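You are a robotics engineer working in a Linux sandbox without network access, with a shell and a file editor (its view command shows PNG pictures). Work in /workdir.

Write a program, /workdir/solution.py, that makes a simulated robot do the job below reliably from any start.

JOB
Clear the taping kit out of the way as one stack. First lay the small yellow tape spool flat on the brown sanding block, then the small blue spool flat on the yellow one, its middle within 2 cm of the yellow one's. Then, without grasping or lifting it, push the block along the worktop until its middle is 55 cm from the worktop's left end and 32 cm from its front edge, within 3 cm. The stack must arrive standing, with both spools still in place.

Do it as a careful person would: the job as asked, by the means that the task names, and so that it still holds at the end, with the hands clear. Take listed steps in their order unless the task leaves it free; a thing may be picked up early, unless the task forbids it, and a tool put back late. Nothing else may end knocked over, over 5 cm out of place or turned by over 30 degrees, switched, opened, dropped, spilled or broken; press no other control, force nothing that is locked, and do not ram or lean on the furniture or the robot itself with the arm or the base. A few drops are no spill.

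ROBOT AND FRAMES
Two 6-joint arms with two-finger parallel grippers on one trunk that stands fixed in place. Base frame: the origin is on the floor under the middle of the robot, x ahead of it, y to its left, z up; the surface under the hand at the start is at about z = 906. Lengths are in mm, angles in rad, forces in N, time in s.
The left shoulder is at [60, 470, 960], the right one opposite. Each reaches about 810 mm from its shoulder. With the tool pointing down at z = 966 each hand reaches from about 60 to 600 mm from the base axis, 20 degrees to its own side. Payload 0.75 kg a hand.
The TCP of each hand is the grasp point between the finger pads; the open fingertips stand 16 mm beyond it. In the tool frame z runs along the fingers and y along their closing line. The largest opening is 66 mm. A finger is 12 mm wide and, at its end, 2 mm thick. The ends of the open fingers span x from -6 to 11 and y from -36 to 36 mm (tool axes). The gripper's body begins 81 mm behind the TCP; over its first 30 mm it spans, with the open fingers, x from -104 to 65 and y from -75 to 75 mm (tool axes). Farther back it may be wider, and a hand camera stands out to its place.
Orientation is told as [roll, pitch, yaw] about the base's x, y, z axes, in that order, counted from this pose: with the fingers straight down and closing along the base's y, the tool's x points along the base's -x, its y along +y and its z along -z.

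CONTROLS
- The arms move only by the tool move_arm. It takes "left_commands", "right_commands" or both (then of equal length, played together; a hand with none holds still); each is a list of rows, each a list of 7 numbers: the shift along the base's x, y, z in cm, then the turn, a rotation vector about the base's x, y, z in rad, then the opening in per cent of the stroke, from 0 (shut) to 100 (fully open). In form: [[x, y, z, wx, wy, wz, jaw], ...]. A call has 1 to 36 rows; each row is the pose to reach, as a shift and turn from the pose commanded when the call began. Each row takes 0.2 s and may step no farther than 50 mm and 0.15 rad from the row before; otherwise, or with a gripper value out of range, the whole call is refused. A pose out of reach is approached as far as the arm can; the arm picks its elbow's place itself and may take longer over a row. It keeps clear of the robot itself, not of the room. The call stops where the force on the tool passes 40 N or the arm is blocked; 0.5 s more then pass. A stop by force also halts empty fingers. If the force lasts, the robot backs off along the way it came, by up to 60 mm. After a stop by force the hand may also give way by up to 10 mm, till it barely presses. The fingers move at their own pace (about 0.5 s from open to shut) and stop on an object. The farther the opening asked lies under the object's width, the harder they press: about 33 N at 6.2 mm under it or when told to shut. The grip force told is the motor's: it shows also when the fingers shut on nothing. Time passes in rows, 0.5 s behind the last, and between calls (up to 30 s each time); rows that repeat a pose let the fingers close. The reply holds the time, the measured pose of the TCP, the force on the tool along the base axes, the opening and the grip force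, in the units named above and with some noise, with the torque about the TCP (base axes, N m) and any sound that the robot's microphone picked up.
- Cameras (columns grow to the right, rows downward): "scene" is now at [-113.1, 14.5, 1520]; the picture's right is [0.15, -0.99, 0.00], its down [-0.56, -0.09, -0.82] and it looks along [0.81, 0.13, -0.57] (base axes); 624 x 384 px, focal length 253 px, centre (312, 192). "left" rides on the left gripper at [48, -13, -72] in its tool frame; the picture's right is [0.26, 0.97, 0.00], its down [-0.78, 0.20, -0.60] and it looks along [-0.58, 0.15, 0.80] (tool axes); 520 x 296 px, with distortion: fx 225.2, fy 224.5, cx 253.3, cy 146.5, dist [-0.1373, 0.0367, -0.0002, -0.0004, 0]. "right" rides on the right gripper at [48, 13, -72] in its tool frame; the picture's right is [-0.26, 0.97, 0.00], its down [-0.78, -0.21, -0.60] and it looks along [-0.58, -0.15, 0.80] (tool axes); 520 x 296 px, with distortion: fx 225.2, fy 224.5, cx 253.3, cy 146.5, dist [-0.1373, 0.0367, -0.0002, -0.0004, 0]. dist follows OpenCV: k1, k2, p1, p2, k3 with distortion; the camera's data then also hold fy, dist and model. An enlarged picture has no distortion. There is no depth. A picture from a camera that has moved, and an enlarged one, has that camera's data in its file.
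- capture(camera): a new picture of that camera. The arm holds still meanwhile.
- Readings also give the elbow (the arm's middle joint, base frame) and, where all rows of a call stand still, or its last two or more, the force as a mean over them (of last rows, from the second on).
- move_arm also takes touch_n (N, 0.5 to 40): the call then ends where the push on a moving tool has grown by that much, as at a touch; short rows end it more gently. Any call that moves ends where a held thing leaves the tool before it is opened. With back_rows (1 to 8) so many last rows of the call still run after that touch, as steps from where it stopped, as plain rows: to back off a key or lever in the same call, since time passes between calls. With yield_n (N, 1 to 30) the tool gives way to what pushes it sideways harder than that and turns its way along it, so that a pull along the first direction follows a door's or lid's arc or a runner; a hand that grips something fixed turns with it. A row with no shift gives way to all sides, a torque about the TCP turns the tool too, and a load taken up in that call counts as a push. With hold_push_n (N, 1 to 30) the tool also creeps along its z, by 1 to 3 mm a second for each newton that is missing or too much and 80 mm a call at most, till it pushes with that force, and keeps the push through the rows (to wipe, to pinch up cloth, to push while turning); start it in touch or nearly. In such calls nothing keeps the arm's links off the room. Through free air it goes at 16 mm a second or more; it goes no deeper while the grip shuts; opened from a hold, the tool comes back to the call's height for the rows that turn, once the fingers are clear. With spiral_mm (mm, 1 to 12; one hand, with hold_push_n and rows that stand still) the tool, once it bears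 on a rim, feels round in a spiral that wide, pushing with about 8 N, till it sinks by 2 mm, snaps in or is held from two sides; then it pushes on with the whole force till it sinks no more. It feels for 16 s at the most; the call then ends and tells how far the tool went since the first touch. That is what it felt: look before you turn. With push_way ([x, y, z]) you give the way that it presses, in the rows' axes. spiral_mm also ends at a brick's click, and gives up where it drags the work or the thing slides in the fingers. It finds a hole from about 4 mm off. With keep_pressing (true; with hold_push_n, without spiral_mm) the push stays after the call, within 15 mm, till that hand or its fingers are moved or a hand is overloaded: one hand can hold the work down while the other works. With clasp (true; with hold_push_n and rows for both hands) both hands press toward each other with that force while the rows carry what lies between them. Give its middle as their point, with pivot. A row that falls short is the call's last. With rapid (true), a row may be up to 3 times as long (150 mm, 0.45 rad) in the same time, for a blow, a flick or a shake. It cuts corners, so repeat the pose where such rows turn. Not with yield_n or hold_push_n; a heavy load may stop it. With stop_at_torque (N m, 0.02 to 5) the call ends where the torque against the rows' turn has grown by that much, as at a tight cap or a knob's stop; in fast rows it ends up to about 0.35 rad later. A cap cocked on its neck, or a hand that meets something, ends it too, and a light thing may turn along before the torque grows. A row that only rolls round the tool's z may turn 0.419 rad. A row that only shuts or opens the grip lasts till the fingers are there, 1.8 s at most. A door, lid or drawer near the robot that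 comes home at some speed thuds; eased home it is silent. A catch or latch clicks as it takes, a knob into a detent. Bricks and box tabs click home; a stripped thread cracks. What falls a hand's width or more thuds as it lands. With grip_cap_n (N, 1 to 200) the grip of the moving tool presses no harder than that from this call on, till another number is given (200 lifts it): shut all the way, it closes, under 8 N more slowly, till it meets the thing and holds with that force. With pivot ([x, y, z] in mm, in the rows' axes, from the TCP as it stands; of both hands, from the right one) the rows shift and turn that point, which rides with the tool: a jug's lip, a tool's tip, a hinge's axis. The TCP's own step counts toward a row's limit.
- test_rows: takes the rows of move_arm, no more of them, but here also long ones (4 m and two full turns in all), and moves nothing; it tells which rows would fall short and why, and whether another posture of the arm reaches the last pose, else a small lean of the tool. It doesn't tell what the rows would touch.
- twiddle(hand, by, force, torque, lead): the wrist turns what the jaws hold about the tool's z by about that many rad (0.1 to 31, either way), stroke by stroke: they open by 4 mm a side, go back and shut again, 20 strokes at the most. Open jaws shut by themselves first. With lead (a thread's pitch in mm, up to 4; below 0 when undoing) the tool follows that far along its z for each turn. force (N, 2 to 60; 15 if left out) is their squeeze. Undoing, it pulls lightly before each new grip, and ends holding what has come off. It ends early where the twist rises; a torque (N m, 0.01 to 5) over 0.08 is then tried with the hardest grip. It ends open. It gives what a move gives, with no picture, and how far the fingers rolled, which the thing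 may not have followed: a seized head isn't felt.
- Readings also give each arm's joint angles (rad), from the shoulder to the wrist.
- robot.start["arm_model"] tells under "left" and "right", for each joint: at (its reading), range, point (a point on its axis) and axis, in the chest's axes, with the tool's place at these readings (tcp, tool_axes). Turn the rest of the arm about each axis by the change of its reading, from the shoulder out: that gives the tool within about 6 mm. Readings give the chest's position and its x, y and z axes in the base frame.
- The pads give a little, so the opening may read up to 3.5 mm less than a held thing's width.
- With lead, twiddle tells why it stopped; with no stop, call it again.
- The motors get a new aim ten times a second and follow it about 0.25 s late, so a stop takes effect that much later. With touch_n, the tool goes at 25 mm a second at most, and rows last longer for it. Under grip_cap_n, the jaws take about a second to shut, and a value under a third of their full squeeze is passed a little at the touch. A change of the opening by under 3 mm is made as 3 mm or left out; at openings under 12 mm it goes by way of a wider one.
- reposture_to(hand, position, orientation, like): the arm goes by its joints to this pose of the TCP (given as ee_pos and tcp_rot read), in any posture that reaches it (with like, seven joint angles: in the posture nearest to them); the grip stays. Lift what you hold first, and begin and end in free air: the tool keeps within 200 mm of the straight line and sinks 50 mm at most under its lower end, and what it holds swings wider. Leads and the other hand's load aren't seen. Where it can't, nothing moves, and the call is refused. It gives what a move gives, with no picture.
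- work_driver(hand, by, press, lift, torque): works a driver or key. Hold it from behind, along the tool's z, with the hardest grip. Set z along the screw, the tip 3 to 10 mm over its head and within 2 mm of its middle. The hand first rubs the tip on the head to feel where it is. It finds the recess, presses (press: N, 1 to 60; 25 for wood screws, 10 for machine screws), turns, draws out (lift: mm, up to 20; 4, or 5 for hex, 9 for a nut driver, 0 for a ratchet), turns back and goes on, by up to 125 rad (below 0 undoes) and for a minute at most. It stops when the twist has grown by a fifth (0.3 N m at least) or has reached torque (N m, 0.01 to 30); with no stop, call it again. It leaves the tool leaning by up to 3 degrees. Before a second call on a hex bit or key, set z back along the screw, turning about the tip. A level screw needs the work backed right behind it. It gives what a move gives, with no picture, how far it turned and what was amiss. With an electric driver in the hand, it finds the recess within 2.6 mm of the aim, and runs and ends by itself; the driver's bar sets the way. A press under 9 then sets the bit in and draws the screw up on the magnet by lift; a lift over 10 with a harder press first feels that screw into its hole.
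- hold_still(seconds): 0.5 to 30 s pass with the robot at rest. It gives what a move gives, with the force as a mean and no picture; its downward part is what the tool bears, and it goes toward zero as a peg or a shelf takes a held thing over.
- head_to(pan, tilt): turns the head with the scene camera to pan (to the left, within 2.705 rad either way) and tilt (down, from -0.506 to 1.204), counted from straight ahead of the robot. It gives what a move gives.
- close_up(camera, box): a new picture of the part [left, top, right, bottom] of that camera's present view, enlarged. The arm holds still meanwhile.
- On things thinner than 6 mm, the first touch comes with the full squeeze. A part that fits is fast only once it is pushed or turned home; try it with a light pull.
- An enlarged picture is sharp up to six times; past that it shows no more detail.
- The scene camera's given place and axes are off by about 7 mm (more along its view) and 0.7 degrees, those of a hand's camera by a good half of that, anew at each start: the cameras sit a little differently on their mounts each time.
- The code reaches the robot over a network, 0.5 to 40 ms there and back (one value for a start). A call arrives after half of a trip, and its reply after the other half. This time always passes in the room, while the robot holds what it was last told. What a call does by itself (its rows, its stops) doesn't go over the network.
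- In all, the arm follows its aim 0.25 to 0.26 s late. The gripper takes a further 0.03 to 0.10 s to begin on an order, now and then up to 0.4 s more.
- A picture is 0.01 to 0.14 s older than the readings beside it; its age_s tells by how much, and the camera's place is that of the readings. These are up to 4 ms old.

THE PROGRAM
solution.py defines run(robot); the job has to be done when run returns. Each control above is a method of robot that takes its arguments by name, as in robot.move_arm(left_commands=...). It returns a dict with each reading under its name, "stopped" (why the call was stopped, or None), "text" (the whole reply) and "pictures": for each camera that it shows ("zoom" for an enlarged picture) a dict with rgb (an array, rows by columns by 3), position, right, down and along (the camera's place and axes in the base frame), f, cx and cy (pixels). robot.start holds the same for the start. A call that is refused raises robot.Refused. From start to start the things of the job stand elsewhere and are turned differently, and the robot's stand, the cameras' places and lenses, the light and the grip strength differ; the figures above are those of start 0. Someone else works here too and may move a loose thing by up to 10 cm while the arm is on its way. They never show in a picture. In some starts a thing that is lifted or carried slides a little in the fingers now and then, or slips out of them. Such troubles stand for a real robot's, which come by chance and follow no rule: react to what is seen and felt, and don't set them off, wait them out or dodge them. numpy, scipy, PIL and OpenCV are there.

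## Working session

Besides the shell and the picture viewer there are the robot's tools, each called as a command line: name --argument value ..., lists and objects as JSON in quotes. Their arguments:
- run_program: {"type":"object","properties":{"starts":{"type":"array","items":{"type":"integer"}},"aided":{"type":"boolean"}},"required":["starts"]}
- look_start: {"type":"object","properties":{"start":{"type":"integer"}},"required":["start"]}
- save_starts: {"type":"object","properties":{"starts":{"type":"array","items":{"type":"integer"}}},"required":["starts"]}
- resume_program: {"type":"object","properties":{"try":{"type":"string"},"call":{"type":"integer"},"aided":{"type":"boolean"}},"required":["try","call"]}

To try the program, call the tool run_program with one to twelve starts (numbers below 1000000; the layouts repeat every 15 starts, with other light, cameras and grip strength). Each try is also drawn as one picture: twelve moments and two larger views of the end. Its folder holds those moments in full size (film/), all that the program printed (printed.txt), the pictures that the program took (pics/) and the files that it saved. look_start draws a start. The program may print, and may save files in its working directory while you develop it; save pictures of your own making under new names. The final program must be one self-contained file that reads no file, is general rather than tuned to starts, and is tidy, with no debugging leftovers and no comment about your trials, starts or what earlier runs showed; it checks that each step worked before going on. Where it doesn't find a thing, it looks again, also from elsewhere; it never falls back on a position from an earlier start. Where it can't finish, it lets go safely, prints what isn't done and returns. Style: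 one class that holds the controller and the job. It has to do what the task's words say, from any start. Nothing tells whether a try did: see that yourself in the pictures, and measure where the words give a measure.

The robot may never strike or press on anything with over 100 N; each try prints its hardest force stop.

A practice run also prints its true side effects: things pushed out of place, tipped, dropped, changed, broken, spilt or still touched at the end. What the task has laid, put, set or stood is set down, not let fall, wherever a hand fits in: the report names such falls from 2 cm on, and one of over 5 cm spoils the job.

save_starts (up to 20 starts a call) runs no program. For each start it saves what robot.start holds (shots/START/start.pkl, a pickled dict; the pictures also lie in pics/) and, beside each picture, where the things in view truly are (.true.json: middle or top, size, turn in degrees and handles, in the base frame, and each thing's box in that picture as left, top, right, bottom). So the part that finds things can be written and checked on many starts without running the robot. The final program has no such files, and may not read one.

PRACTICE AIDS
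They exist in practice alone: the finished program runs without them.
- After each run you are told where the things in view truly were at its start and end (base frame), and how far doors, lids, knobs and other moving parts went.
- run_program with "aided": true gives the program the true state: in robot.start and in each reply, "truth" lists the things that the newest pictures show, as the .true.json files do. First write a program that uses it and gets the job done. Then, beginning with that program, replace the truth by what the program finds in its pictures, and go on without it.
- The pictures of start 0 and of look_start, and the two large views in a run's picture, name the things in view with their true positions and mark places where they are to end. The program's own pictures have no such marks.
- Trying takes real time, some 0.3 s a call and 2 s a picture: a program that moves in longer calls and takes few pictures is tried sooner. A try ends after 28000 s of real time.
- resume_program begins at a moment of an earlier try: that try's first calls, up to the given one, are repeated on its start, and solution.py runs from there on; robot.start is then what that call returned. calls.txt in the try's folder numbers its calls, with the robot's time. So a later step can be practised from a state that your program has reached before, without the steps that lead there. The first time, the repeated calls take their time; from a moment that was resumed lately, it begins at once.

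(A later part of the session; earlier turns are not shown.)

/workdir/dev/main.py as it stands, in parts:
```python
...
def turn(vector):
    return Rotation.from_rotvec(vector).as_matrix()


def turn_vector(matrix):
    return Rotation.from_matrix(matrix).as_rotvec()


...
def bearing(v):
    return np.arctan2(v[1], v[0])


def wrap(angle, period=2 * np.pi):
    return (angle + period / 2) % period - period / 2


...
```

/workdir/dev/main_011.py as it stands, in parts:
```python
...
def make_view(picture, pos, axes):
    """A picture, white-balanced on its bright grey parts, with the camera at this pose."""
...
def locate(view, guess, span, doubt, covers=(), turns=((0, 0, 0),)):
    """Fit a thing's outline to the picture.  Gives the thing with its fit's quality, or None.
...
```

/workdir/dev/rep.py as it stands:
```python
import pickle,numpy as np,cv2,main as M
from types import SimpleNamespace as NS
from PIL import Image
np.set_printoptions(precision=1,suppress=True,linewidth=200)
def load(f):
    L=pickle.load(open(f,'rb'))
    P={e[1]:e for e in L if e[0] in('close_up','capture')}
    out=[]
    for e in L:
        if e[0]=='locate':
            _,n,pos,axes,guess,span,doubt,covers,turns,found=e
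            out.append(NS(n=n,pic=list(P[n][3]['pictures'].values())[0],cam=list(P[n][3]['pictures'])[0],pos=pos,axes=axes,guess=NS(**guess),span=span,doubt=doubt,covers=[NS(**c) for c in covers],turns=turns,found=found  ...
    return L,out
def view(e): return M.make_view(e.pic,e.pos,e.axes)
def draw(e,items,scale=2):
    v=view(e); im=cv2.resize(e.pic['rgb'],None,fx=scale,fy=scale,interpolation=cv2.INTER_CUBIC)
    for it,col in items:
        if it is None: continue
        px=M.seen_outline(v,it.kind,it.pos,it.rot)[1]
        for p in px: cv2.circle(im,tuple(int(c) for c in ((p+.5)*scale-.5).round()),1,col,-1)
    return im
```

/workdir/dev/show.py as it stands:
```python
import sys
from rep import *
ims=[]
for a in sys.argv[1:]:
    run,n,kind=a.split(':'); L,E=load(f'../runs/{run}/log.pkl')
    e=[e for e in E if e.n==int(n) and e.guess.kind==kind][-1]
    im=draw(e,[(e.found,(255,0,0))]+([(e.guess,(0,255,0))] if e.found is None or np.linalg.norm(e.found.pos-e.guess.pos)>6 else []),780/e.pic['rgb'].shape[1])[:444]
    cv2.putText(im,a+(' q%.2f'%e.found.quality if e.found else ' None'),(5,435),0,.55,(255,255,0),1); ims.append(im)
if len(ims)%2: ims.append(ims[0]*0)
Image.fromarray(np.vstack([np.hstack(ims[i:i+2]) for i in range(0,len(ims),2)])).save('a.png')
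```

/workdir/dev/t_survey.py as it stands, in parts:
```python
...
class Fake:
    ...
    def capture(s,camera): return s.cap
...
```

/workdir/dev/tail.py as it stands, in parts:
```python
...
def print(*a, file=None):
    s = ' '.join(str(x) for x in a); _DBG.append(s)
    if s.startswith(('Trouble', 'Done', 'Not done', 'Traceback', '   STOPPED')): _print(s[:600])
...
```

run_program --starts '[40,41,42,43,44,45,46,47]' --aided true

```text
start 40: the program ran to its end; ended at 159 s after 112 calls; force stops 0; side effects: none; picture: runs/013_start40/film.png
truly, at the start (base frame, mm): thread seal tape spool middle [461.0, -113.0, 913.0], turned -152.0 degrees; sanding block middle [400.0, 100.0, 921.0], turned -90.0 degrees; thread seal tape spool middle [281.0, 158.0, 913.0], turned -149.0 degrees; far left unit top drawer middle [466.0, 341.0, 759.0], slid to 0.0 (shut 0.0, open 420.0); microfibre cloth middle [438.0, -311.0, 922.0], its own corners [[482.0, -239.0, 909.0], [520.0, -334.0, 913.0], [456.0, -431.0, 922.0], [428.0, -265.0, 931.0]], 43% lying open; tool box lid middle [658.0, -950.0, 1073.0], turned to -0.0 degrees (shut 0.0, open 105.0); tool box middle [660.0, -950.0, 967.0], turned -90.0 degrees
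truly, at the end (base frame, mm): thread seal tape spool middle [504.0, 80.0, 943.0], turned -109.0 degrees; sanding block middle [506.0, 81.0, 921.0], turned -94.0 degrees; thread seal tape spool middle [503.0, 79.0, 958.0], turned -143.0 degrees; microfibre cloth middle [438.0, -311.0, 922.0], its own corners [[482.0, -239.0, 909.0], [520.0, -334.0, 913.0], [456.0, -431.0, 922.0], [428.0, -265.0, 931.0]], 43% lying open
truly, parts that move: far left unit top drawer slides from 0 (shut) to 420 (open) mm: 0 at the start, 0 to 0 on the way, 0 at the end; tool box lid turns from 0 (shut) to 105 (open) degrees: -0 at the start, -0 to -0 on the way, -0 at the end; inner left unit top drawer slides from 0 (shut) to 420 (open) mm: 0 at the start, 0 to 0 on the way, 0 at the end; inner left unit second drawer slides from 0 (shut) to 420 (open) mm: 0 at the start, 0 to 0 on the way, 0 at the end; far left unit second drawer slides from 0 (shut) to 420 (open) mm: 0 at the start, 0 to 0 on the way, 0 at the end
Trouble INJECTED goal [-43. -23.   0.]
Done: the stack stands 575 mm from the left end and 277 mm from the front.

start 41: the program ran to its end; ended at 164 s after 114 calls; force stops 0; side effects: none; picture: runs/013_start41/film.png
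truly, at the start (base frame, mm): thread seal tape spool middle [408.0, -74.0, 913.0], turned 16.0 degrees; sanding block middle [500.0, 150.0, 921.0], turned -90.0 degrees; thread seal tape spool middle [401.0, 173.0, 913.0], turned 157.0 degrees; microfibre cloth middle [538.0, -261.0, 922.0], its own corners [[582.0, -189.0, 909.0], [620.0, -284.0, 913.0], [556.0, -381.0, 922.0], [528.0, -215.0, 931.0]], 43% lying open; far left unit top drawer middle [566.0, 391.0, 759.0], slid to 0.0 (shut 0.0, open 420.0)
truly, at the end (base frame, mm): thread seal tape spool middle [590.0, 131.0, 943.0], turned 38.0 degrees; sanding block middle [591.0, 131.0, 921.0], turned -92.0 degrees; thread seal tape spool middle [592.0, 130.0, 958.0], turned 162.0 degrees; microfibre cloth middle [538.0, -261.0, 922.0], its own corners [[582.0, -189.0, 909.0], [620.0, -284.0, 913.0], [556.0, -381.0, 922.0], [528.0, -215.0, 931.0]], 43% lying open
truly, parts that move: far left unit top drawer slides from 0 (shut) to 420 (open) mm: 0 at the start, 0 to 0 on the way, 0 at the end; inner left unit top drawer slides from 0 (shut) to 420 (open) mm: 0 at the start, 0 to 0 on the way, 0 at the end; far left unit second drawer slides from 0 (shut) to 420 (open) mm: 0 at the start, 0 to 0 on the way, 0 at the end
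Trouble INJECTED goal [-57. -21.   0.]
Done: the stack stands 575 mm from the left end and 263 mm from the front.

start 42: the program ran to its end; ended at 193 s after 139 calls; force stops 0; side effects: none; picture: runs/013_start42/film.png
truly, at the start (base frame, mm): thread seal tape spool middle [425.0, -99.0, 913.0], turned -98.0 degrees; sanding block middle [450.0, 150.0, 921.0], turned -90.0 degrees; thread seal tape spool middle [382.0, 338.0, 913.0], turned 154.0 degrees; microfibre cloth middle [488.0, -261.0, 922.0], its own corners [[532.0, -189.0, 909.0], [570.0, -284.0, 913.0], [506.0, -381.0, 922.0], [478.0, -215.0, 931.0]], 43% lying open; far left unit top drawer middle [516.0, 391.0, 759.0], slid to 0.0 (shut 0.0, open 420.0)
truly, at the end (base frame, mm): thread seal tape spool middle [536.0, 189.0, 943.0], turned -62.0 degrees; sanding block middle [540.0, 180.0, 921.0], turned -73.0 degrees; thread seal tape spool middle [538.0, 193.0, 958.0], turned 147.0 degrees; microfibre cloth middle [488.0, -261.0, 922.0], its own corners [[532.0, -189.0, 909.0], [570.0, -284.0, 913.0], [506.0, -381.0, 922.0], [478.0, -215.0, 931.0]], 43% lying open
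truly, parts that move: far left unit top drawer slides from 0 (shut) to 420 (open) mm: 0 at the start, 0 to 0 on the way, 0 at the end; inner left unit top drawer slides from 0 (shut) to 420 (open) mm: 0 at the start, 0 to 0 on the way, 0 at the end; inner left unit second drawer slides from 0 (shut) to 420 (open) mm: 0 at the start, 0 to 0 on the way, 0 at the end; far left unit second drawer slides from 0 (shut) to 420 (open) mm: 0 at the start, 0 to 0 on the way, 0 at the end
Trouble INJECTED goal [-62.  28.   0.]
Done: the stack stands 525 mm from the left end and 261 mm from the front.

start 43: the program ran to its end; ended at 212 s after 145 calls; force stops 0; side effects: none; picture: runs/013_start43/film.png
truly, at the start (base frame, mm): thread seal tape spool middle [496.0, -47.0, 913.0], turned -28.0 degrees; sanding block middle [450.0, 150.0, 921.0], turned -90.0 degrees; thread seal tape spool middle [465.0, 420.0, 913.0], turned -24.0 degrees; far left unit top drawer middle [516.0, 391.0, 759.0], slid to 0.0 (shut 0.0, open 420.0); microfibre cloth middle [488.0, -261.0, 922.0], its own corners [[532.0, -189.0, 909.0], [570.0, -284.0, 913.0], [506.0, -381.0, 922.0], [478.0, -215.0, 931.0]], 43% lying open; tool box lid middle [708.0, -900.0, 1073.0], turned to -0.0 degrees (shut 0.0, open 105.0); tool box middle [710.0, -900.0, 967.0], turned -90.0 degrees
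truly, at the end (base frame, mm): thread seal tape spool middle [580.0, 230.0, 943.0], turned 22.0 degrees; sanding block middle [590.0, 216.0, 921.0], turned -62.0 degrees; thread seal tape spool middle [579.0, 236.0, 958.0], turned -40.0 degrees; microfibre cloth middle [488.0, -261.0, 922.0], its own corners [[532.0, -189.0, 909.0], [570.0, -284.0, 913.0], [506.0, -381.0, 922.0], [478.0, -215.0, 931.0]], 43% lying open
truly, parts that move: far left unit top drawer slides from 0 (shut) to 420 (open) mm: 0 at the start, 0 to 0 on the way, 0 at the end; tool box lid turns from 0 (shut) to 105 (open) degrees: -0 at the start, -0 to -0 on the way, -0 at the end; inner left unit top drawer slides from 0 (shut) to 420 (open) mm: 0 at the start, 0 to 0 on the way, 0 at the end; inner left unit second drawer slides from 0 (shut) to 420 (open) mm: 0 at the start, 0 to 0 on the way, 0 at the end; far left unit second drawer slides from 0 (shut) to 420 (open) mm: 0 at the start, 0 to 0 on the way, 0 at the end
Trouble INJECTED goal [-11.  62.   0.]
Done: the stack stands 489 mm from the left end and 313 mm from the front.

start 44: the program ran to its end; ended at 104 s after 104 calls; force stops 0; side effects: seal tape is still touched; picture: runs/013_start44/film.png
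truly, at the start (base frame, mm): thread seal tape spool middle [394.0, -106.0, 913.0], turned 142.0 degrees; sanding block middle [400.0, 150.0, 921.0], turned -90.0 degrees; thread seal tape spool middle [397.0, 431.0, 913.0], turned 35.0 degrees; microfibre cloth middle [438.0, -261.0, 922.0], its own corners [[482.0, -189.0, 909.0], [520.0, -284.0, 913.0], [456.0, -381.0, 922.0], [428.0, -215.0, 931.0]], 43% lying open; far left unit top drawer middle [466.0, 391.0, 759.0], slid to 0.0 (shut 0.0, open 420.0); inner left unit top drawer middle [457.0, -285.0, 759.0], slid to 0.0 (shut 0.0, open 420.0)
truly, at the end (base frame, mm): thread seal tape spool middle [308.0, -15.0, 1109.0], turned 144.0 degrees; sanding block middle [400.0, 150.0, 921.0], turned -90.0 degrees; microfibre cloth middle [438.0, -261.0, 922.0], its own corners [[482.0, -189.0, 909.0], [520.0, -284.0, 913.0], [456.0, -381.0, 922.0], [428.0, -215.0, 931.0]], 43% lying open
truly, parts that move: far left unit top drawer slides from 0 (shut) to 420 (open) mm: 0 at the start, 0 to 0 on the way, 0 at the end; inner left unit top drawer slides from 0 (shut) to 420 (open) mm: 0 at the start, 0 to 0 on the way, 0 at the end; inner left unit second drawer slides from 0 (shut) to 420 (open) mm: 0 at the start, 0 to 0 on the way, 0 at the end
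Trouble INJECTED goal [-64.  37.   0.]
Trouble: the left fingertips are not to be made out.
Trouble: the left fingertips are not to be made out.
Trouble: the left fingertips are not to be made out.
Trouble: the left fingertips are not to be made out.
Trouble: the left fingertips are not to be made out.
Trouble: the left fingertips are not to be made out.
Trouble: the left fingertips are not to be made out.
Trouble: the left fingertips are not to be made out.
Trouble: the left fingertips are not to be made out.
Trouble: the left fingertips are not to be made out.
Trouble: the left fingertips are not to be made out.
Trouble: the left fingertips are not to be made out.
Trouble: the left fingertips are not to be made out.
Trouble: the left fingertips are not to be made out.
Trouble: the left fingertips are not to be made out.
Trouble: the left fingertips are not to be made out.
Trouble: the left fingertips are not to be made out.
Trouble: the left fingertips are not to be made out.
Trouble: the left fingertips are not to be made out.
Trouble: the left fingertips are not to be made out.
Not done: the spools are not stacked on the block, and it is not pushed.

start 45: the program ran to its end; ended at 196 s after 139 calls; force stops 0; side effects: none; picture: runs/013_start45/film.png
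truly, at the start (base frame, mm): thread seal tape spool middle [371.0, -124.0, 913.0], turned -45.0 degrees; sanding block middle [450.0, 150.0, 921.0], turned -90.0 degrees; thread seal tape spool middle [533.0, 278.0, 913.0], turned 135.0 degrees; microfibre cloth middle [488.0, -261.0, 922.0], its own corners [[532.0, -189.0, 909.0], [570.0, -284.0, 913.0], [506.0, -381.0, 922.0], [478.0, -215.0, 931.0]], 43% lying open
truly, at the end (base frame, mm): thread seal tape spool middle [571.0, 226.0, 943.0], turned 17.0 degrees; sanding block middle [576.0, 224.0, 921.0], turned -53.0 degrees; thread seal tape spool middle [571.0, 228.0, 958.0], turned 155.0 degrees; microfibre cloth middle [488.0, -261.0, 922.0], its own corners [[532.0, -189.0, 909.0], [570.0, -284.0, 913.0], [506.0, -381.0, 922.0], [478.0, -215.0, 931.0]], 43% lying open
truly, parts that move: inner left unit top drawer slides from 0 (shut) to 420 (open) mm: 0 at the start, 0 to 0 on the way, 0 at the end; inner left unit second drawer slides from 0 (shut) to 420 (open) mm: 0 at the start, 0 to 0 on the way, 0 at the end; far left unit top drawer slides from 0 (shut) to 420 (open) mm: 0 at the start, 0 to 0 on the way, 0 at the end; far left unit second drawer slides from 0 (shut) to 420 (open) mm: 0 at the start, 0 to 0 on the way, 0 at the end
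Trouble INJECTED goal [-29.  77.   0.]
Done: the stack stands 483 mm from the left end and 298 mm from the front.

start 46: the program ran to its end; ended at 101 s after 106 calls; force stops 0; side effects: seal tape is still touched; picture: runs/013_start46/film.png
truly, at the start (base frame, mm): thread seal tape spool middle [305.0, -216.0, 913.0], turned 35.0 degrees; sanding block middle [400.0, -100.0, 921.0], turned -90.0 degrees; thread seal tape spool middle [402.0, 110.0, 913.0], turned -60.0 degrees; far left unit top drawer middle [466.0, 141.0, 759.0], slid to 0.0 (shut 0.0, open 420.0); microfibre cloth middle [438.0, -511.0, 922.0], its own corners [[482.0, -439.0, 909.0], [520.0, -534.0, 913.0], [456.0, -631.0, 922.0], [428.0, -465.0, 931.0]], 43% lying open
truly, at the end (base frame, mm): thread seal tape spool middle [400.0, -99.0, 943.0], turned 36.0 degrees; sanding block middle [400.0, -100.0, 921.0], turned -90.0 degrees; thread seal tape spool middle [403.0, 107.0, 1123.0], turned -57.0 degrees; microfibre cloth middle [438.0, -511.0, 922.0], its own corners [[482.0, -439.0, 909.0], [520.0, -534.0, 913.0], [456.0, -631.0, 922.0], [428.0, -465.0, 931.0]], 43% lying open; far left unit top drawer middle [466.0, 141.0, 759.0], slid to 0.0 (shut 0.0, open 420.0); inner left unit top drawer middle [457.0, -535.0, 759.0], slid to 0.0 (shut 0.0, open 420.0)
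truly, parts that move: far left unit top drawer slides from 0 (shut) to 420 (open) mm: 0 at the start, 0 to 0 on the way, 0 at the end; inner left unit top drawer slides from 0 (shut) to 420 (open) mm: 0 at the start, 0 to 0 on the way, 0 at the end; far left unit second drawer slides from 0 (shut) to 420 (open) mm: 0 at the start, 0 to 0 on the way, 0 at the end
Trouble INJECTED goal [ -9. -83.   0.]
Trouble: the left fingertips are not to be made out.
Trouble: the left fingertips are not to be made out.
Trouble: the left fingertips are not to be made out.
Trouble: the left fingertips are not to be made out.
Trouble: the left fingertips are not to be made out.
Trouble: the left fingertips are not to be made out.
Trouble: the left fingertips are not to be made out.
Trouble: the left fingertips are not to be made out.
Trouble: the left fingertips are not to be made out.
Trouble: the left fingertips are not to be made out.
Trouble: the left fingertips are not to be made out.
Trouble: the left fingertips are not to be made out.
Trouble: the left fingertips are not to be made out.
Trouble: the left fingertips are not to be made out.
Trouble: the left fingertips are not to be made out.
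Trouble: the left fingertips are not to be made out.
Trouble: the left fingertips are not to be made out.
Trouble: the left fingertips are not to be made out.
Trouble: the left fingertips are not to be made out.
Trouble: the left fingertips are not to be made out.
Not done: the blue spool is not on the yellow one, and the block is not pushed.

start 47: the program ran to its end; ended at 165 s after 114 calls; force stops 0; side effects: none; picture: runs/013_start47/film.png
truly, at the start (base frame, mm): thread seal tape spool middle [383.0, 19.0, 913.0], turned -144.0 degrees; sanding block middle [450.0, 150.0, 921.0], turned -90.0 degrees; thread seal tape spool middle [406.0, 365.0, 913.0], turned -14.0 degrees; microfibre cloth middle [488.0, -261.0, 922.0], its own corners [[532.0, -189.0, 909.0], [570.0, -284.0, 913.0], [506.0, -381.0, 922.0], [478.0, -215.0, 931.0]], 43% lying open
truly, at the end (base frame, mm): thread seal tape spool middle [543.0, 94.0, 943.0], turned -134.0 degrees; sanding block middle [543.0, 106.0, 921.0], turned -105.0 degrees; thread seal tape spool middle [545.0, 89.0, 958.0], turned -44.0 degrees; microfibre cloth middle [488.0, -261.0, 922.0], its own corners [[532.0, -189.0, 909.0], [570.0, -284.0, 913.0], [506.0, -381.0, 922.0], [478.0, -215.0, 931.0]], 43% lying open
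truly, parts that move: inner left unit top drawer slides from 0 (shut) to 420 (open) mm: 0 at the start, 0 to 0 on the way, 0 at the end; far left unit top drawer slides from 0 (shut) to 420 (open) mm: 0 at the start, 0 to 0 on the way, 0 at the end; far left unit second drawer slides from 0 (shut) to 420 (open) mm: 0 at the start, 0 to 0 on the way, 0 at the end
Trouble INJECTED goal [-48. -57.   0.]
Done: the stack stands 601 mm from the left end and 265 mm from the front.
```

```bash
cd /workdir/dev; grep -n "fingers" ../runs/013_start44/debug.txt | head -8; grep -n "fingers" ../runs/013_start46/debug.txt | head -8; grep -h "locate fingers" ../runs/01[0123]*/debug.txt | grep -v None | awk '{print $NF}' | sort | uniq -c
```

```text
17:   locate fingers pic14 span 15: [ 0.6 -0.2  1.9] d [ 0.6 -0.2  1.9] tilt [ 0. -0.] yaw -0.0 q 1.00
50:   locate fingers pic38 span 15: [-2.8 -1.6 -0.8] d [-2.8 -1.6 -0.8] tilt [0. 0.] yaw 0.0 q 0.73
53:   locate fingers pic40 span 15: [-2.8 -1.5 -0.7] d [-2.8 -1.5 -0.7] tilt [0. 0.] yaw 0.0 q 0.74
56:   locate fingers pic42 span 15: [-2.8 -1.5 -0.7] d [-2.8 -1.5 -0.7] tilt [0. 0.] yaw 0.0 q 0.74
59:   locate fingers pic44 span 15: [-2.7 -1.5 -0.7] d [-2.7 -1.5 -0.7] tilt [0. 0.] yaw 0.0 q 0.73
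64:   locate fingers pic47 span 15: None
70:   locate fingers pic50 span 15: None
77:   locate fingers pic53 span 15: None
16:   locate fingers pic14 span 15: [ 1.5  5.9 -2.7] d [ 1.5  5.9 -2.7] tilt [-0.  0.] yaw 0.0 q 1.00
56:   locate fingers pic40 span 15: [ 1.7  1.3 -7.8] d [ 1.7  1.3 -7.8] tilt [ 0. -0.] yaw -0.0 q 0.70
59:   locate fingers pic42 span 15: [ 1.6  1.3 -7.8] d [ 1.6  1.3 -7.8] tilt [ 0. -0.] yaw -0.0 q 0.70
62:   locate fingers pic44 span 15: [ 1.7  1.3 -7.8] d [ 1.7  1.3 -7.8] tilt [ 0. -0.] yaw -0.0 q 0.70
65:   locate fingers pic46 span 15: [ 1.5  1.2 -9.4] d [ 1.5  1.2 -9.4] tilt [ 0. -0.] yaw 0.0 q 0.73
70:   locate fingers pic49 span 15: None
77:   locate fingers pic52 span 15: None
84:   locate fingers pic55 span 15: None
      3 0.70
      3 0.73
      2 0.74
      1 0.86
      1 0.89
      1 0.94
      1 0.95
      2 0.97
     11 0.98
     44 1.00
```

```bash
cd /workdir/dev; python show.py 013_start44:38:fingers 013_start46:40:fingers 013_start46:14:fingers 013_start46:49:fingers; cat > t44.py <<'EOF'
from rep import *
import main_011 as O
for run,n in(('013_start44',38),('013_start46',40)):
    L,E=load(f'../runs/{run}/log.pkl'); e=[e for e in E if e.n==n and e.guess.kind=='fingers'][0]
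    for m in(M,O):
        v=m.make_view(e.pic,e.pos,e.axes); f=m.locate(v,e.guess,e.span,e.doubt); print(f.pos,f.quality,v.masks['fingers'].sum())
EOF
python t44.py
```

```text
[-2.8 -1.6 -0.8] 0.7272727272727273 51906
[-2.8 -1.6 -0.8] 0.7272727272727273 51906
[ 1.7  1.3 -7.8] 0.696969696969697 41517
[ 1.7  1.3 -7.8] 0.696969696969697 41517
```

View /workdir/dev/a.png

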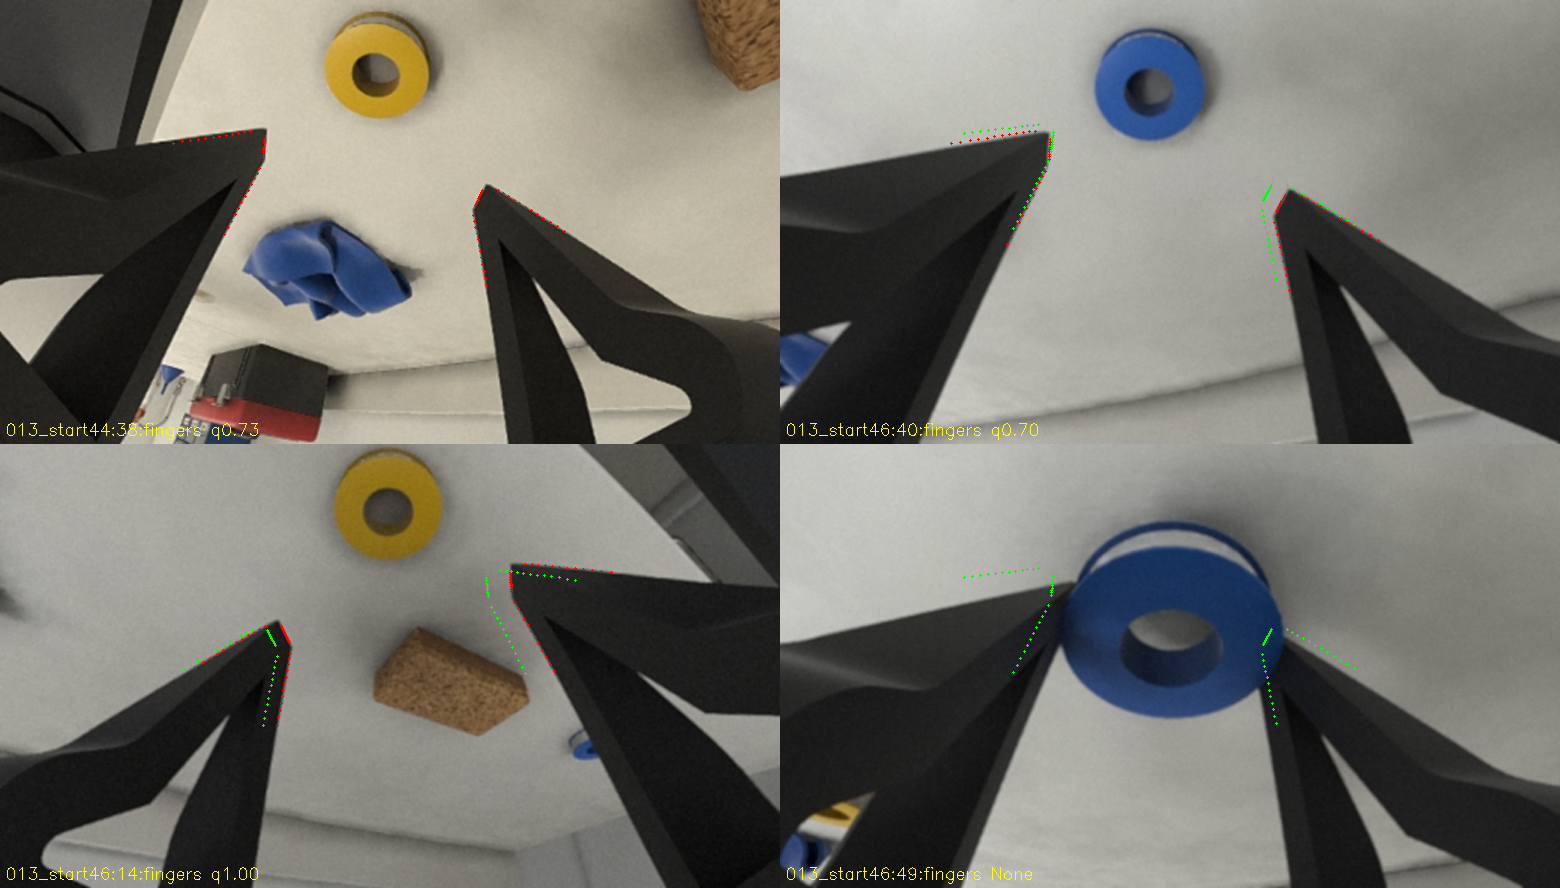

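```bash
cd /workdir/dev; cat > tfing.py <<'EOF'
from rep import *
import glob
rows=[]
for f in sorted(glob.glob('../runs/01[0-3]_start*/log.pkl')):
    L,E=load(f); seen=set()
    for e in E:
        if e.guess.kind!='fingers' or e.cam in seen: continue
        seen.add(e.cam); v=view(e); out=[]
        for d in(0.001,0.007,0.012):
            r=M.locate(v,e.guess,e.span,(10,10,d,d)); out.append(r)
        rows.append([r.quality for r in out]+[*np.degrees(M.turn_vector(out[1].rot)),*np.degrees(M.turn_vector(out[2].rot)),*(out[1].pos+out[1].rot@M.TIP_NEAR-out[0].pos-M.TIP_NEAR)])
r=np.array(rows); np.set_printoptions(precision=2)
print(r[np.argsort(r[:,0])][:8]); print(r.std(0)); print(r.mean(0)); print(r.min(0))
EOF
python tfing.py; cat > strokes.py <<'EOF'
import glob,sys,pickle,numpy as np,main as M
np.set_printoptions(precision=1,suppress=True,linewidth=200)
rows=[]
for f in sorted(sum([glob.glob(f'../runs/{p}_start*/log.pkl') for p in sys.argv[1:]],[])):
    L=pickle.load(open(f,'rb')); S=[]
    for e in L:
        if e[0]=='look': S.append(None)
        if e[0]=='stroke': S.append(e)
    for z,a,b in zip(S,S[1:],S[2:]):
        if z and a and b and a[6]:
            s=a[6]; inw=s['inward']; bes=np.cross(M.UP,inw); F=np.array([inw,bes])
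            dy=M.wrap(M.bearing(b[4][:,0])-M.bearing(a[4][:,0]))
            row=[*F@(s['contact']-a[3]),*F@s['travel'],*F@(b[3]-a[3]),np.degrees(dy),np.degrees(M.wrap(M.bearing(-s['rot'][:,0])-M.bearing(inw)))]
            rows.append(row); print(f.split('/')[2],a[2][0],np.array(row))
np.save('strokes.npy',rows)
EOF
python strokes.py 013
```

```text
[[ 0.7   1.    1.    0.25  0.08 -0.44  0.23  0.15 -0.48 -0.15 -0.29 -0.6 ]
 [ 0.73  1.    1.   -0.27  0.02  0.4  -0.32  0.04  0.41  0.12  0.26  0.62]
 [ 0.86  1.    1.    0.15  0.06 -0.28  0.13  0.14 -0.32  0.15 -0.11  0.09]
 [ 0.89  0.98  0.98 -0.11  0.01  0.26 -0.07  0.02  0.3   0.17  0.07 -0.04]
 [ 0.94  0.94  0.94  0.06 -0.02 -0.    0.11 -0.03  0.03 -0.   -0.   -0.02]
 [ 0.95  1.    1.    0.12  0.04 -0.27  0.11  0.07 -0.3   0.16 -0.12 -0.23]
 [ 0.97  1.    1.    0.13  0.01 -0.24  0.12  0.02 -0.27  0.15 -0.1  -0.17]
 [ 0.97  1.    1.   -0.25 -0.03  0.23 -0.39 -0.05  0.17 -0.02  0.21  0.54]]
[0.05 0.01 0.01 0.1  0.05 0.15 0.14 0.11 0.16 0.05 0.08 0.15]
[ 0.98  1.    1.    0.01  0.02 -0.02  0.    0.05 -0.03  0.03 -0.01 -0.03]
[ 0.7   0.94  0.94 -0.27 -0.08 -0.44 -0.39 -0.16 -0.48 -0.15 -0.29 -0.6 ]
013_start40 l [-31.    5.1  37.5  -6.2  38.8   0.9   1.2 -14.9]
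013_start40 l [-31.   13.3  34.  -13.2  34.9  -0.5  -3.8 -14.9]
013_start40 l [-31.   12.4  35.5 -13.5  38.1   0.2  -2.  -14.9]
013_start40 l [-55.   -4.3  13.4  -0.7  13.8  -0.    0.6  14.9]
013_start41 l [-31.    4.7  37.6  -5.8  34.9  -0.    1.9 -14.9]
013_start41 l [-31.   14.1  23.6  -9.2  22.8  -0.6  -3.1 -14.9]
013_start41 l [-31.   13.   35.4 -13.7  36.2  -0.9  -2.2 -14.9]
013_start41 l [-55.   -2.3  13.3  -0.4  16.7   0.8   1.   14.9]
013_start42 l [-31.  -12.8  35.5  13.6  36.    2.3   3.6 -14.9]
013_start42 l [-31.  -29.6  25.9  11.7  25.    3.9   9.6 -14.9]
013_start42 l [ -55.    -7.    14.9    2.6   14.     3.4    0.6 -108.9]
013_start42 l [-31.   -1.8  32.3   9.6  33.8   3.3   3.2 -14.9]
013_start43 l [-31.  -18.9  35.3  14.8  36.8   4.2   6.4 -14.9]
013_start43 l [-31.  -21.8  35.4  15.3  35.7   5.7   9.7 -14.9]
013_start43 l [-31.  -20.7  32.3  20.1  35.    6.    9.3 -14.9]
013_start43 l [ -55.    22.    22.9   -0.1   22.4   -1.9   -2.8 -108.9]
013_start43 l [-31.   12.8  11.    0.1  13.4  -0.4  -3.6 -14.9]
013_start43 l [-31.   -1.6  27.9   8.3  31.3   3.4   8.8 -14.9]
013_start45 l [-31.  -30.3  36.7  15.9  30.8   5.2  11.2 -14.9]
013_start45 l [-31.  -24.8  33.4  18.8  29.    8.5  16.6 -14.9]
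013_start45 l [-31.  -10.4  32.4  21.4  32.5   5.9   6.  -14.9]
013_start45 l [-31.  -11.5  16.9  15.8  16.5   0.8   6.6 -14.9]
013_start45 l [-31.   -4.3  32.9  19.8  31.7   0.9  -3.7 -14.9]
013_start47 l [-31.   18.9  35.3 -14.8  35.3  -1.5  -5.3 -14.9]
013_start47 l [-31.   28.5  35.4 -17.   36.3  -3.9  -9.3 -14.9]
013_start47 l [-31.   22.7  32.  -20.5  32.9  -3.2  -5.4 -14.9]
013_start47 l [-55.  -22.   22.9   0.1  23.7   1.7   5.5  14.9]
```

```bash
cd /workdir/dev; for s in 42 43 47; do echo == $s; sed -n '/^> push/,$p' ../runs/013_start$s/debug.txt | grep -E "truth|stroke|^>" | sed -E "s/\('thread', |\('sandin', |, ''|\.0//g" | cut -c1-150; done
```

```text
== 42
> push call 95 t 114.3
   stroke left way [55. 22.] in 0 tool -15 offset -12.8 travel [35. 14.]
   stroke left way [55. 22.] in 0 tool -15 offset -12.8 travel [35. 14.]
      truth 102 [[486, 155, 943], 0), [487, 152, 921], 0, -86), [488, 156, 958], 0)]
   stroke left way [19. 20.] in 4 tool -11 offset -29.6 travel [25. 13.]
      truth 109 [[509, 166, 943], 0), [512, 157, 921], 0, -77), [510, 170, 958], 0)]
   stroke left way [-5. 14.] in 103 tool -6 offset -7 travel [-6. 14.]
      truth 117 [[504, 179, 943], 0), [507, 170, 921], 0, -77), [506, 182, 958], 0)]
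      truth 118 [[504, 179, 943], 0), [507, 170, 921], 0, -77), [505, 183, 958], 0)]
   stroke left way [1. 1.] None
> look call 121 t 168.7
> push call 125 t 168.7
   stroke left way [30. 14.] in 14 tool -1 offset -1.8 travel [29. 17.]
   stroke left way [30. 14.] in 14 tool -1 offset -1.8 travel [29. 17.]
      truth 131 [[536, 189, 943], 0), [540, 180, 921], 0, -73), [537, 193, 958], 0)]
      truth 132 [[536, 189, 943], 0), [540, 180, 921], 0, -73), [538, 193, 958], 0)]
   stroke left way [-2.  3.] None
> look call 135 t 193
== 43
> push call 89 t 107.8
   stroke left way [107.  51.] in -1 tool -16 offset -18.9 travel [36. 14.]
   stroke left way [107.  51.] in -1 tool -16 offset -18.9 travel [36. 14.]
      truth 95 [[486, 160, 943], 0), [489, 154, 921], 0, -83), [487, 164, 958], 0)]
   stroke left way [70. 47.] in 5 tool -10 offset -21.8 travel [34. 18.]
      truth 102 [[518, 175, 943], 0), [524, 163, 921], 0, -74), [518, 181, 958], 0)]
   stroke left way [35. 38.] in 15 tool 0 offset -20.7 travel [26. 28.]
      truth 109 [[547, 192, 943], 0), [556, 177, 921], 0, -65), [545, 198, 958], 0)]
   stroke left way [ 3. 24.] in 114 tool 5 offset 22 travel [-9. 21.]
      truth 116 [[541, 212, 943], 0), [549, 197, 921], 0, -68), [540, 219, 958], 0)]
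      truth 117 [[541, 213, 943], 0), [549, 198, 921], 0, -68), [539, 219, 958], 0)]
      truth 118 [[540, 213, 943], 0), [549, 198, 921], 0, -68), [539, 220, 958], 0)]
   stroke left way [10.  2.] in 22 tool 7 offset 12.8 travel [10.  4.]
      truth 123 [[553, 218, 943], 0), [561, 203, 921], 0, -71), [553, 225, 958], 0)]
      truth 124 [[554, 218, 943], 0), [561, 203, 921], 0, -71), [553, 225, 958], 0)]
   stroke left way [-2. -2.] None
> look call 127 t 187.2
> push call 131 t 187.2
   stroke left way [25. 14.] in 18 tool 3 offset -1.6 travel [24. 16.]
   stroke left way [25. 14.] in 18 tool 3 offset -1.6 travel [24. 16.]
      truth 137 [[580, 230, 943], 0), [590, 216, 921], 0, -62), [579, 236, 958], 0)]
   stroke left way [-4.  1.] None
> look call 141 t 212.2
== 47
> push call 64 t 74.7
   stroke left way [ 70. -35.] in -0 tool -15 offset 18.9 travel [ 35. -15.]
   stroke left way [ 70. -35.] in -0 tool -15 offset 18.9 travel [ 35. -15.]
      truth 70 [[483, 146, 943], 0), [484, 148, 921], 0, -95), [485, 145, 958], 0)]
   stroke left way [ 35. -34.] in -5 tool -20 offset 28.5 travel [ 34. -20.]
      truth 77 [[514, 131, 943], 0), [518, 140, 921], 0, -105), [515, 127, 958], 0)]
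   stroke left way [ -1. -26.] in -105 tool -90 offset -20.1 travel [ -7. -22.]
> look call 81 t 112.5
> push call 85 t 112.5
   stroke left way [ 32. -41.] in -15 tool -30 offset 22.7 travel [ 26. -28.]
   stroke left way [ 32. -41.] in -15 tool -30 offset 22.7 travel [ 26. -28.]
      truth 91 [[544, 118, 943], 0), [550, 129, 921], 0, -110), [544, 113, 958], 0)]
   stroke left way [  1. -30.] in -110 tool -95 offset -22 travel [ -8. -22.]
> look call 95 t 137.2
> push call 99 t 137.2
   stroke left way [  0. -30.] in -110 tool -95 offset -22 travel [ -8. -22.]
   stroke left way [  0. -30.] in -110 tool -95 offset -22 travel [ -8. -22.]
      truth 106 [[543, 94, 943], 0), [543, 106, 921], 0, -105), [545, 89, 958], 0)]
   stroke left way [ 7. -7.] in -15 tool -29 offset 19.4 travel [ 7. -7.]
> look call 110 t 164.9
```

```bash
cd /workdir; sed -n 72,80p runs/013_start47/calls.txt | cut -c1-200; python - <<'EOF'
import pickle,numpy as np
L=pickle.load(open('/workdir/runs/013_start47/log.pkl','rb'))
for e in L:
    if e[0]=='move_arm' and e[1]==77:
        pickle.dump(e[2],open('/workdir/dev/rows77.pkl','wb')); print(np.array(e[2]['left_commands']).round(3).tolist())
EOF
grep -n "glide 7[3-9]" runs/013_start47/debug.txt
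```

```text
72 93.8 s move_arm
73 93.8 s capture
74 97.2 s move_arm
75 99.3 s move_arm
76 100.9 s move_arm
77 104.0 s move_arm
78 105.8 s move_arm
79 107.3 s move_arm
80 107.4 s capture
[[0.141, -0.08, -0.04, 0.003, 0.003, -0.001, 0.0], [0.504, -0.296, -0.056, 0.004, 0.006, 0.0, 0.0], [0.908, -0.542, -0.042, 0.004, 0.006, 0.0, 0.0], [1.312, -0.789, -0.027, 0.003, 0.006, 0.001, 0.0], [1.716, -1.035, -0.012, 0.003, 0.006, 0.001, 0.0], [2.12, -1.282, 0.003, 0.003, 0.006, 0.001, 0.0], [2.524, -1.528, 0.018, 0.002, 0.006, 0.001, 0.0], [2.928, -1.775, 0.033, 0.002, 0.006, 0.002, 0.0], [3.331, -2.021, 0.048, 0.002, 0.006, 0.002, 0.0], [3.735, -2.268, 0.064, 0.002, 0.006, 0.002, 0.0], [4.139, -2.514, 0.079, 0.001, 0.006, 0.002, 0.0], [4.38, -2.662, 0.088, 0.001, 0.006, 0.002, 0.0], [4.482, -2.724, 0.093, 0.001, 0.006, 0.002, 0.0]]
104:     glide 75 left to [420.5 187.1 943.9] len 68 err [-0.7  1.  -2. ] rot 0.4 F 6 open 0.0
105:     glide 76 left to [432.7 182.6 922.6] len 24 err [-0.2  0.7 -1. ] rot 0.2 F 12 open 0.0
107:     glide 77 left to [478.4 155.1 922.6] len 54 err [ 0.9  0.5 -0.1] rot 0.2 F 15 open 0.0
108:     glide 78 left to [451.8 161.6 948.2] len 38 err [-0.4 -1.   1.5] rot 0.2 F 17 open 0.0
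109:     glide 79 left to [ 439.2  169.5 1002.8] len 55 err [-0.2 -0.7 -1.3] rot 0.3 F 8 open 65.8
```

```bash
cd /workdir; cat > solution.py <<'EOF'
import numpy as np
def run(robot):
    R=np.array([4.482,-2.724,0.093,0.001,0.006,0.002])
    def show(r):
        print(r['left_ee_pos'],[(x['centre'],x.get('yaw'),x.get('tilt')) for x in r['truth'] if 'spool' in x['name'] or 'block' in x['name']])
    show(robot.capture(camera='left'))
    for k in range(4):
        rows=[[*(R/4*s).tolist(),0.0] for s in (0.3,0.65,1.0)]
        robot.move_arm(left_commands=rows)
        show(robot.capture(camera='left'))
EOF
```

```text
(no output)
```

resume_program --try "013_start47" --call 76 --aided true

```text
start 47: the program crashed; ended at 101 s after 1 calls; force stops 0; side effects: none; picture: runs/014_start47/film.png
truly, at the start (base frame, mm): thread seal tape spool middle [383.0, 19.0, 913.0], turned -144.0 degrees; sanding block middle [450.0, 150.0, 921.0], turned -90.0 degrees; thread seal tape spool middle [406.0, 365.0, 913.0], turned -14.0 degrees; microfibre cloth middle [488.0, -261.0, 922.0], its own corners [[532.0, -189.0, 909.0], [570.0, -284.0, 913.0], [506.0, -381.0, 922.0], [478.0, -215.0, 931.0]], 43% lying open
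truly, at the end (base frame, mm): thread seal tape spool middle [483.0, 146.0, 943.0], turned -127.0 degrees; sanding block middle [484.0, 148.0, 921.0], turned -95.0 degrees; thread seal tape spool middle [485.0, 145.0, 958.0], turned -37.0 degrees; far left unit top drawer middle [516.0, 391.0, 759.0], slid to 0.0 (shut 0.0, open 420.0); microfibre cloth middle [488.0, -261.0, 922.0], its own corners [[532.0, -189.0, 909.0], [570.0, -284.0, 913.0], [506.0, -381.0, 922.0], [478.0, -215.0, 931.0]], 43% lying open; far left unit second drawer middle [515.0, 391.0, 565.0], slid to 0.0 (shut 0.0, open 420.0)
truly, parts that move: inner left unit top drawer slides from 0 (shut) to 420 (open) mm: 0 at the start, 0 to 0 on the way, 0 at the end; far left unit top drawer slides from 0 (shut) to 420 (open) mm: 0 at the start, 0 to 0 on the way, 0 at the end; far left unit second drawer slides from 0 (shut) to 420 (open) mm: 0 at the start, 0 to 0 on the way, 0 at the end
Traceback (most recent call last):
  File "solution.py", line 6, in run
    show(robot.capture(camera='left'))
    ~~~~^^^^^^^^^^^^^^^^^^^^^^^^^^^^^^
  File "solution.py", line 5, in show
    print(r['left_ee_pos'],[(x['centre'],x.get('yaw'),x.get('tilt')) for x in r['truth'] if 'spool' in x['name'] or 'block' in x['name']])
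          ~^^^^^^^^^^^^^^^
KeyError: 'left_ee_pos'
```

```bash
cd /workdir; sed -i "s/print(r\['left_ee_pos'\],/print(/" solution.py
```

```text
(no output)
```

resume_program --try "013_start47" --call 76 --aided true

```text
start 47: the program ran to its end; ended at 106 s after 9 calls; force stops 0; side effects: sanding block is still touched; picture: runs/015_start47/film.png
truly, at the start (base frame, mm): thread seal tape spool middle [383.0, 19.0, 913.0], turned -144.0 degrees; sanding block middle [450.0, 150.0, 921.0], turned -90.0 degrees; thread seal tape spool middle [406.0, 365.0, 913.0], turned -14.0 degrees; microfibre cloth middle [488.0, -261.0, 922.0], its own corners [[532.0, -189.0, 909.0], [570.0, -284.0, 913.0], [506.0, -381.0, 922.0], [478.0, -215.0, 931.0]], 43% lying open
truly, at the end (base frame, mm): sanding block middle [517.0, 140.0, 921.0], turned -107.0 degrees; thread seal tape spool middle [515.0, 133.0, 958.0], turned -48.0 degrees; far left unit top drawer middle [516.0, 391.0, 759.0], slid to 0.0 (shut 0.0, open 420.0); microfibre cloth middle [488.0, -261.0, 922.0], its own corners [[532.0, -189.0, 909.0], [570.0, -284.0, 913.0], [506.0, -381.0, 922.0], [478.0, -215.0, 931.0]], 43% lying open; far left unit second drawer middle [515.0, 391.0, 565.0], slid to 0.0 (shut 0.0, open 420.0)
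truly, parts that move: far left unit top drawer slides from 0 (shut) to 420 (open) mm: 0 at the start, 0 to 0 on the way, 0 at the end; far left unit second drawer slides from 0 (shut) to 420 (open) mm: 0 at the start, 0 to 0 on the way, 0 at the end
[([483.0, 146.0, 943.0], -127.0, 0), ([484.0, 148.0, 921.0], -95.0, 0), ([485.0, 145.0, 958.0], -37.0, 0)]
[([483.0, 146.0, 943.0], -127.0, 0), ([485.0, 148.0, 921.0], -96.0, 0), ([485.0, 145.0, 958.0], -37.0, 0)]
[([493.0, 142.0, 943.0], -131.0, 0), ([495.0, 146.0, 921.0], -100.0, 0), ([495.0, 140.0, 958.0], -41.0, 0)]
[([502.0, 139.0, 943.0], -135.0, 0), ([505.0, 144.0, 921.0], -104.0, 0), ([504.0, 137.0, 958.0], -45.0, 0)]
[([514.0, 135.0, 943.0], -138.0, 0), ([517.0, 140.0, 921.0], -107.0, 0), ([515.0, 133.0, 958.0], -47.0, 0)]
```

```bash
cd /workdir; ls runs/015_start47/pics | head -30; python - <<'EOF'
import glob,cv2,numpy as np
fs=sorted(glob.glob('/workdir/runs/015_start47/pics/*left.png'))[-4:]
ims=[cv2.resize(cv2.imread(f),None,fx=1.5,fy=1.5,interpolation=cv2.INTER_CUBIC) for f in fs]
cv2.imwrite('/workdir/dev/a.png',np.vstack([np.hstack(ims[:2]),np.hstack(ims[2:])]))
EOF
```

```text
094_left.json
094_left.png
096_left.json
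096_left.png
098_left.json
098_left.png
100_left.json
100_left.png
103_left.json
103_left.png
```

View /workdir/dev/a.png

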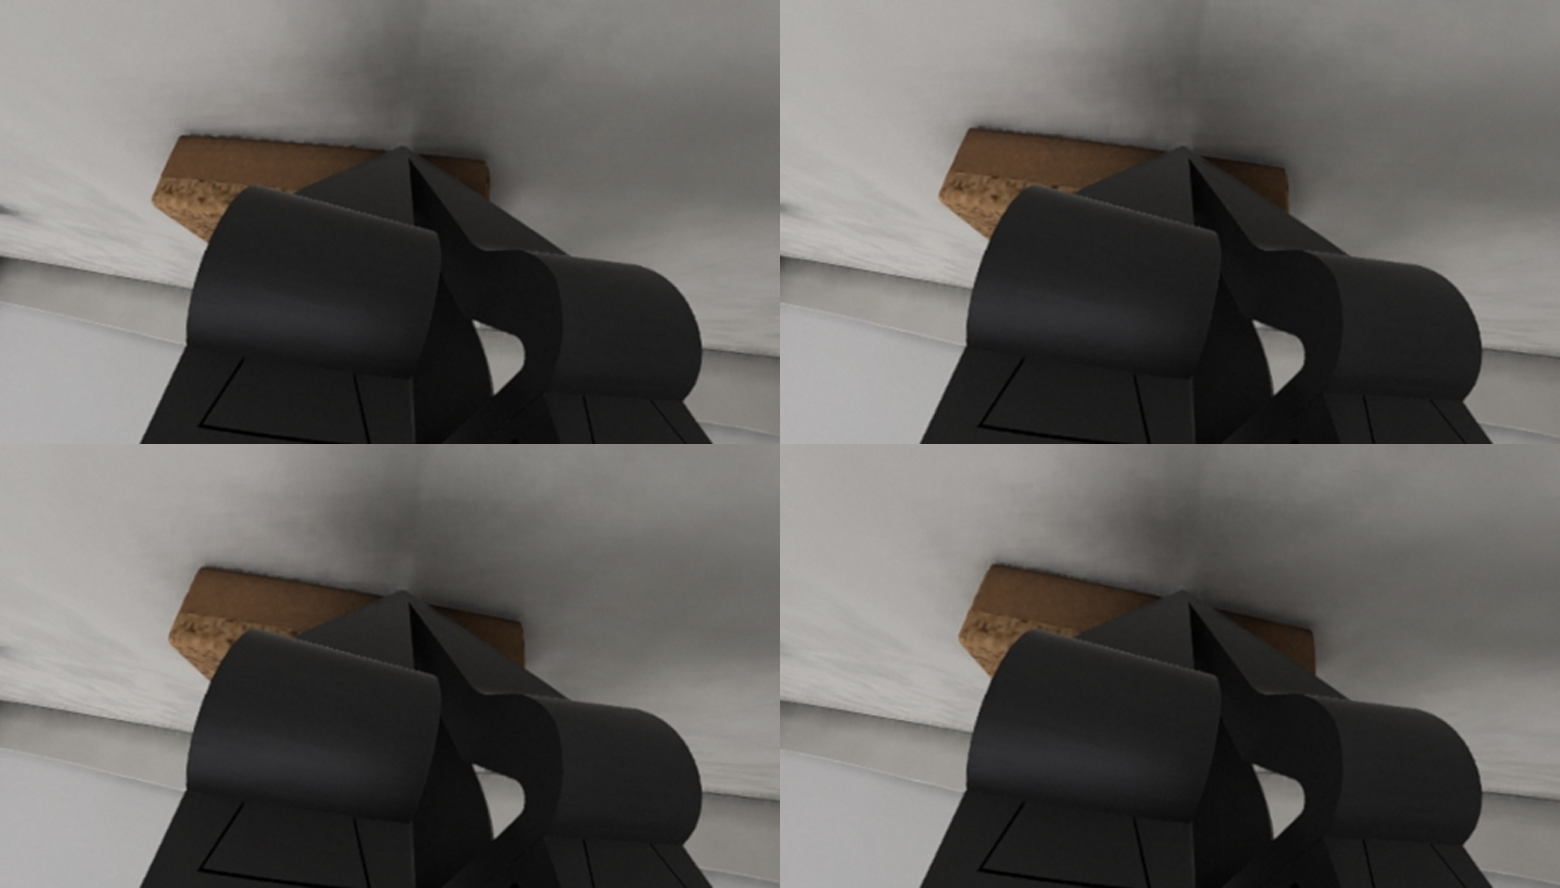

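```bash
cd /workdir/dev; cat > drift.py <<'EOF'
import glob,sys,pickle,numpy as np,re,main as M
np.set_printoptions(precision=0,suppress=True,linewidth=200)
for f in sorted(sum([glob.glob(f'../runs/{p}_start*/debug.txt') for p in sys.argv[1:]],[])):
    T=[];first=None
    for l in open(f):
        if l.startswith('> push') and first is None: first=len(T)-1
        if l.strip().startswith('truth'): T.append(eval(l[l.index('['):]))
    if first is None: continue
    def rel(t):
        b=np.array(t[1][1]); R=M.turn(np.radians(t[1][3]+90)*M.UP)
        return np.r_[((t[0][1]-b)@R)[:2],((t[2][1]-b)@R)[:2]]
    print(f.split('/')[2],rel(T[first]),'->',rel(T[-1]),'yaw',T[-1][1][3],'moved',(np.array(T[-1][1][1])-T[0][1][1])[:2])
EOF
python drift.py 010 011 013
```

```text
010_start10 [-3. -1.  0. -1.] -> [-4.  1. -2.  1.] yaw -89.0 moved [145.   1.]
010_start11 [1. 0. 4. 1.] -> [-2.  1.  0.  3.] yaw -85.0 moved [146.   9.]
010_start12 [-1.  0.  2.  0.] -> [-4.  0. -2.  1.] yaw -89.0 moved [155.   6.]
010_start13 [ 1.  0.  3. -1.] -> [-2. -1.  1. -2.] yaw -89.0 moved [153.   7.]
010_start14 [-1.  2.  2.  3.] -> [-3.  1. -1.  2.] yaw -88.0 moved [155.   5.]
010_start15 [-3.  0.  0.  0.] -> [-4.  1. -5. -0.] yaw -80.0 moved [148.  10.]
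010_start16 [ 0. -1.  1. -2.] -> [-3. -0. -2. -1.] yaw -92.0 moved [147.  -3.]
010_start17 [-2.  1. -3.  1.] -> [-4.  1. -5.  1.] yaw -88.0 moved [146.   8.]
010_start18 [1. 1. 1. 0.] -> [-1.  0. -1.  0.] yaw -88.0 moved [150.   4.]
010_start19 [ 0. -1.  4. -1.] -> [-1.  0.  1.  1.] yaw -90.0 moved [149.   0.]
011_start20 [-2.  1. -2.  1.] -> [-5.  1. -3.  1.] yaw -85.0 moved [153.   4.]
011_start21 [-1.  2.  1.  2.] -> [-4.  1. -2.  1.] yaw -87.0 moved [154.   5.]
011_start22 [ 1.  0.  3. -2.] -> [-2. -1.  1. -2.] yaw -90.0 moved [148.  -2.]
011_start23 [-2.  0. -2. -1.] -> [-4. -1. -4. -1.] yaw -85.0 moved [146.  10.]
011_start24 [0. 1. 3. 0.] -> [-3. -0. -1. -1.] yaw -92.0 moved [144.  -3.]
011_start25 [-3.  1. -4. -1.] -> [-5.  0. -5. -1.] yaw -88.0 moved [145.   2.]
011_start26 [-1.  2.  0.  2.] -> [-4.  3. -4.  4.] yaw -84.0 moved [146.   9.]
011_start27 [-1.  1.  1.  1.] -> [-4.  1. -2.  1.] yaw -89.0 moved [152.   6.]
011_start28 [-1. -2.  2. -1.] -> [-4.  0. -1.  1.] yaw -88.0 moved [153.   3.]
011_start29 [-1.  1.  1.  1.] -> [-4.  0. -3.  0.] yaw -87.0 moved [155.   3.]
011_start30 [-2.  2. -3.  3.] -> [-3.  2. -3.  1.] yaw -87.0 moved [146.   8.]
011_start31 [1. 1. 2. 2.] -> [-3.  1. -2.  2.] yaw -91.0 moved [150.  -3.]
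013_start40 [-1. -1. -2. -1.] -> [-2. -1. -3. -2.] yaw -94.0 moved [106. -19.]
013_start41 [-1.  1.  1.  0.] -> [-1. -0.  1. -1.] yaw -92.0 moved [ 91. -19.]
013_start42 [0. 1. 3. 1.] -> [-1. 10.  2. 13.] yaw -73.0 moved [90. 30.]
013_start43 [-2.  0.  0.  1.] -> [-2. 17. -0. 23.] yaw -62.0 moved [140.  66.]
013_start45 [-2.  0. -1. -2.] -> [-3.  5. -2.  6.] yaw -53.0 moved [126.  74.]
013_start47 [-1.  0.  1.  1.] -> [  3. -12.   6. -16.] yaw -105.0 moved [ 93. -44.]
```

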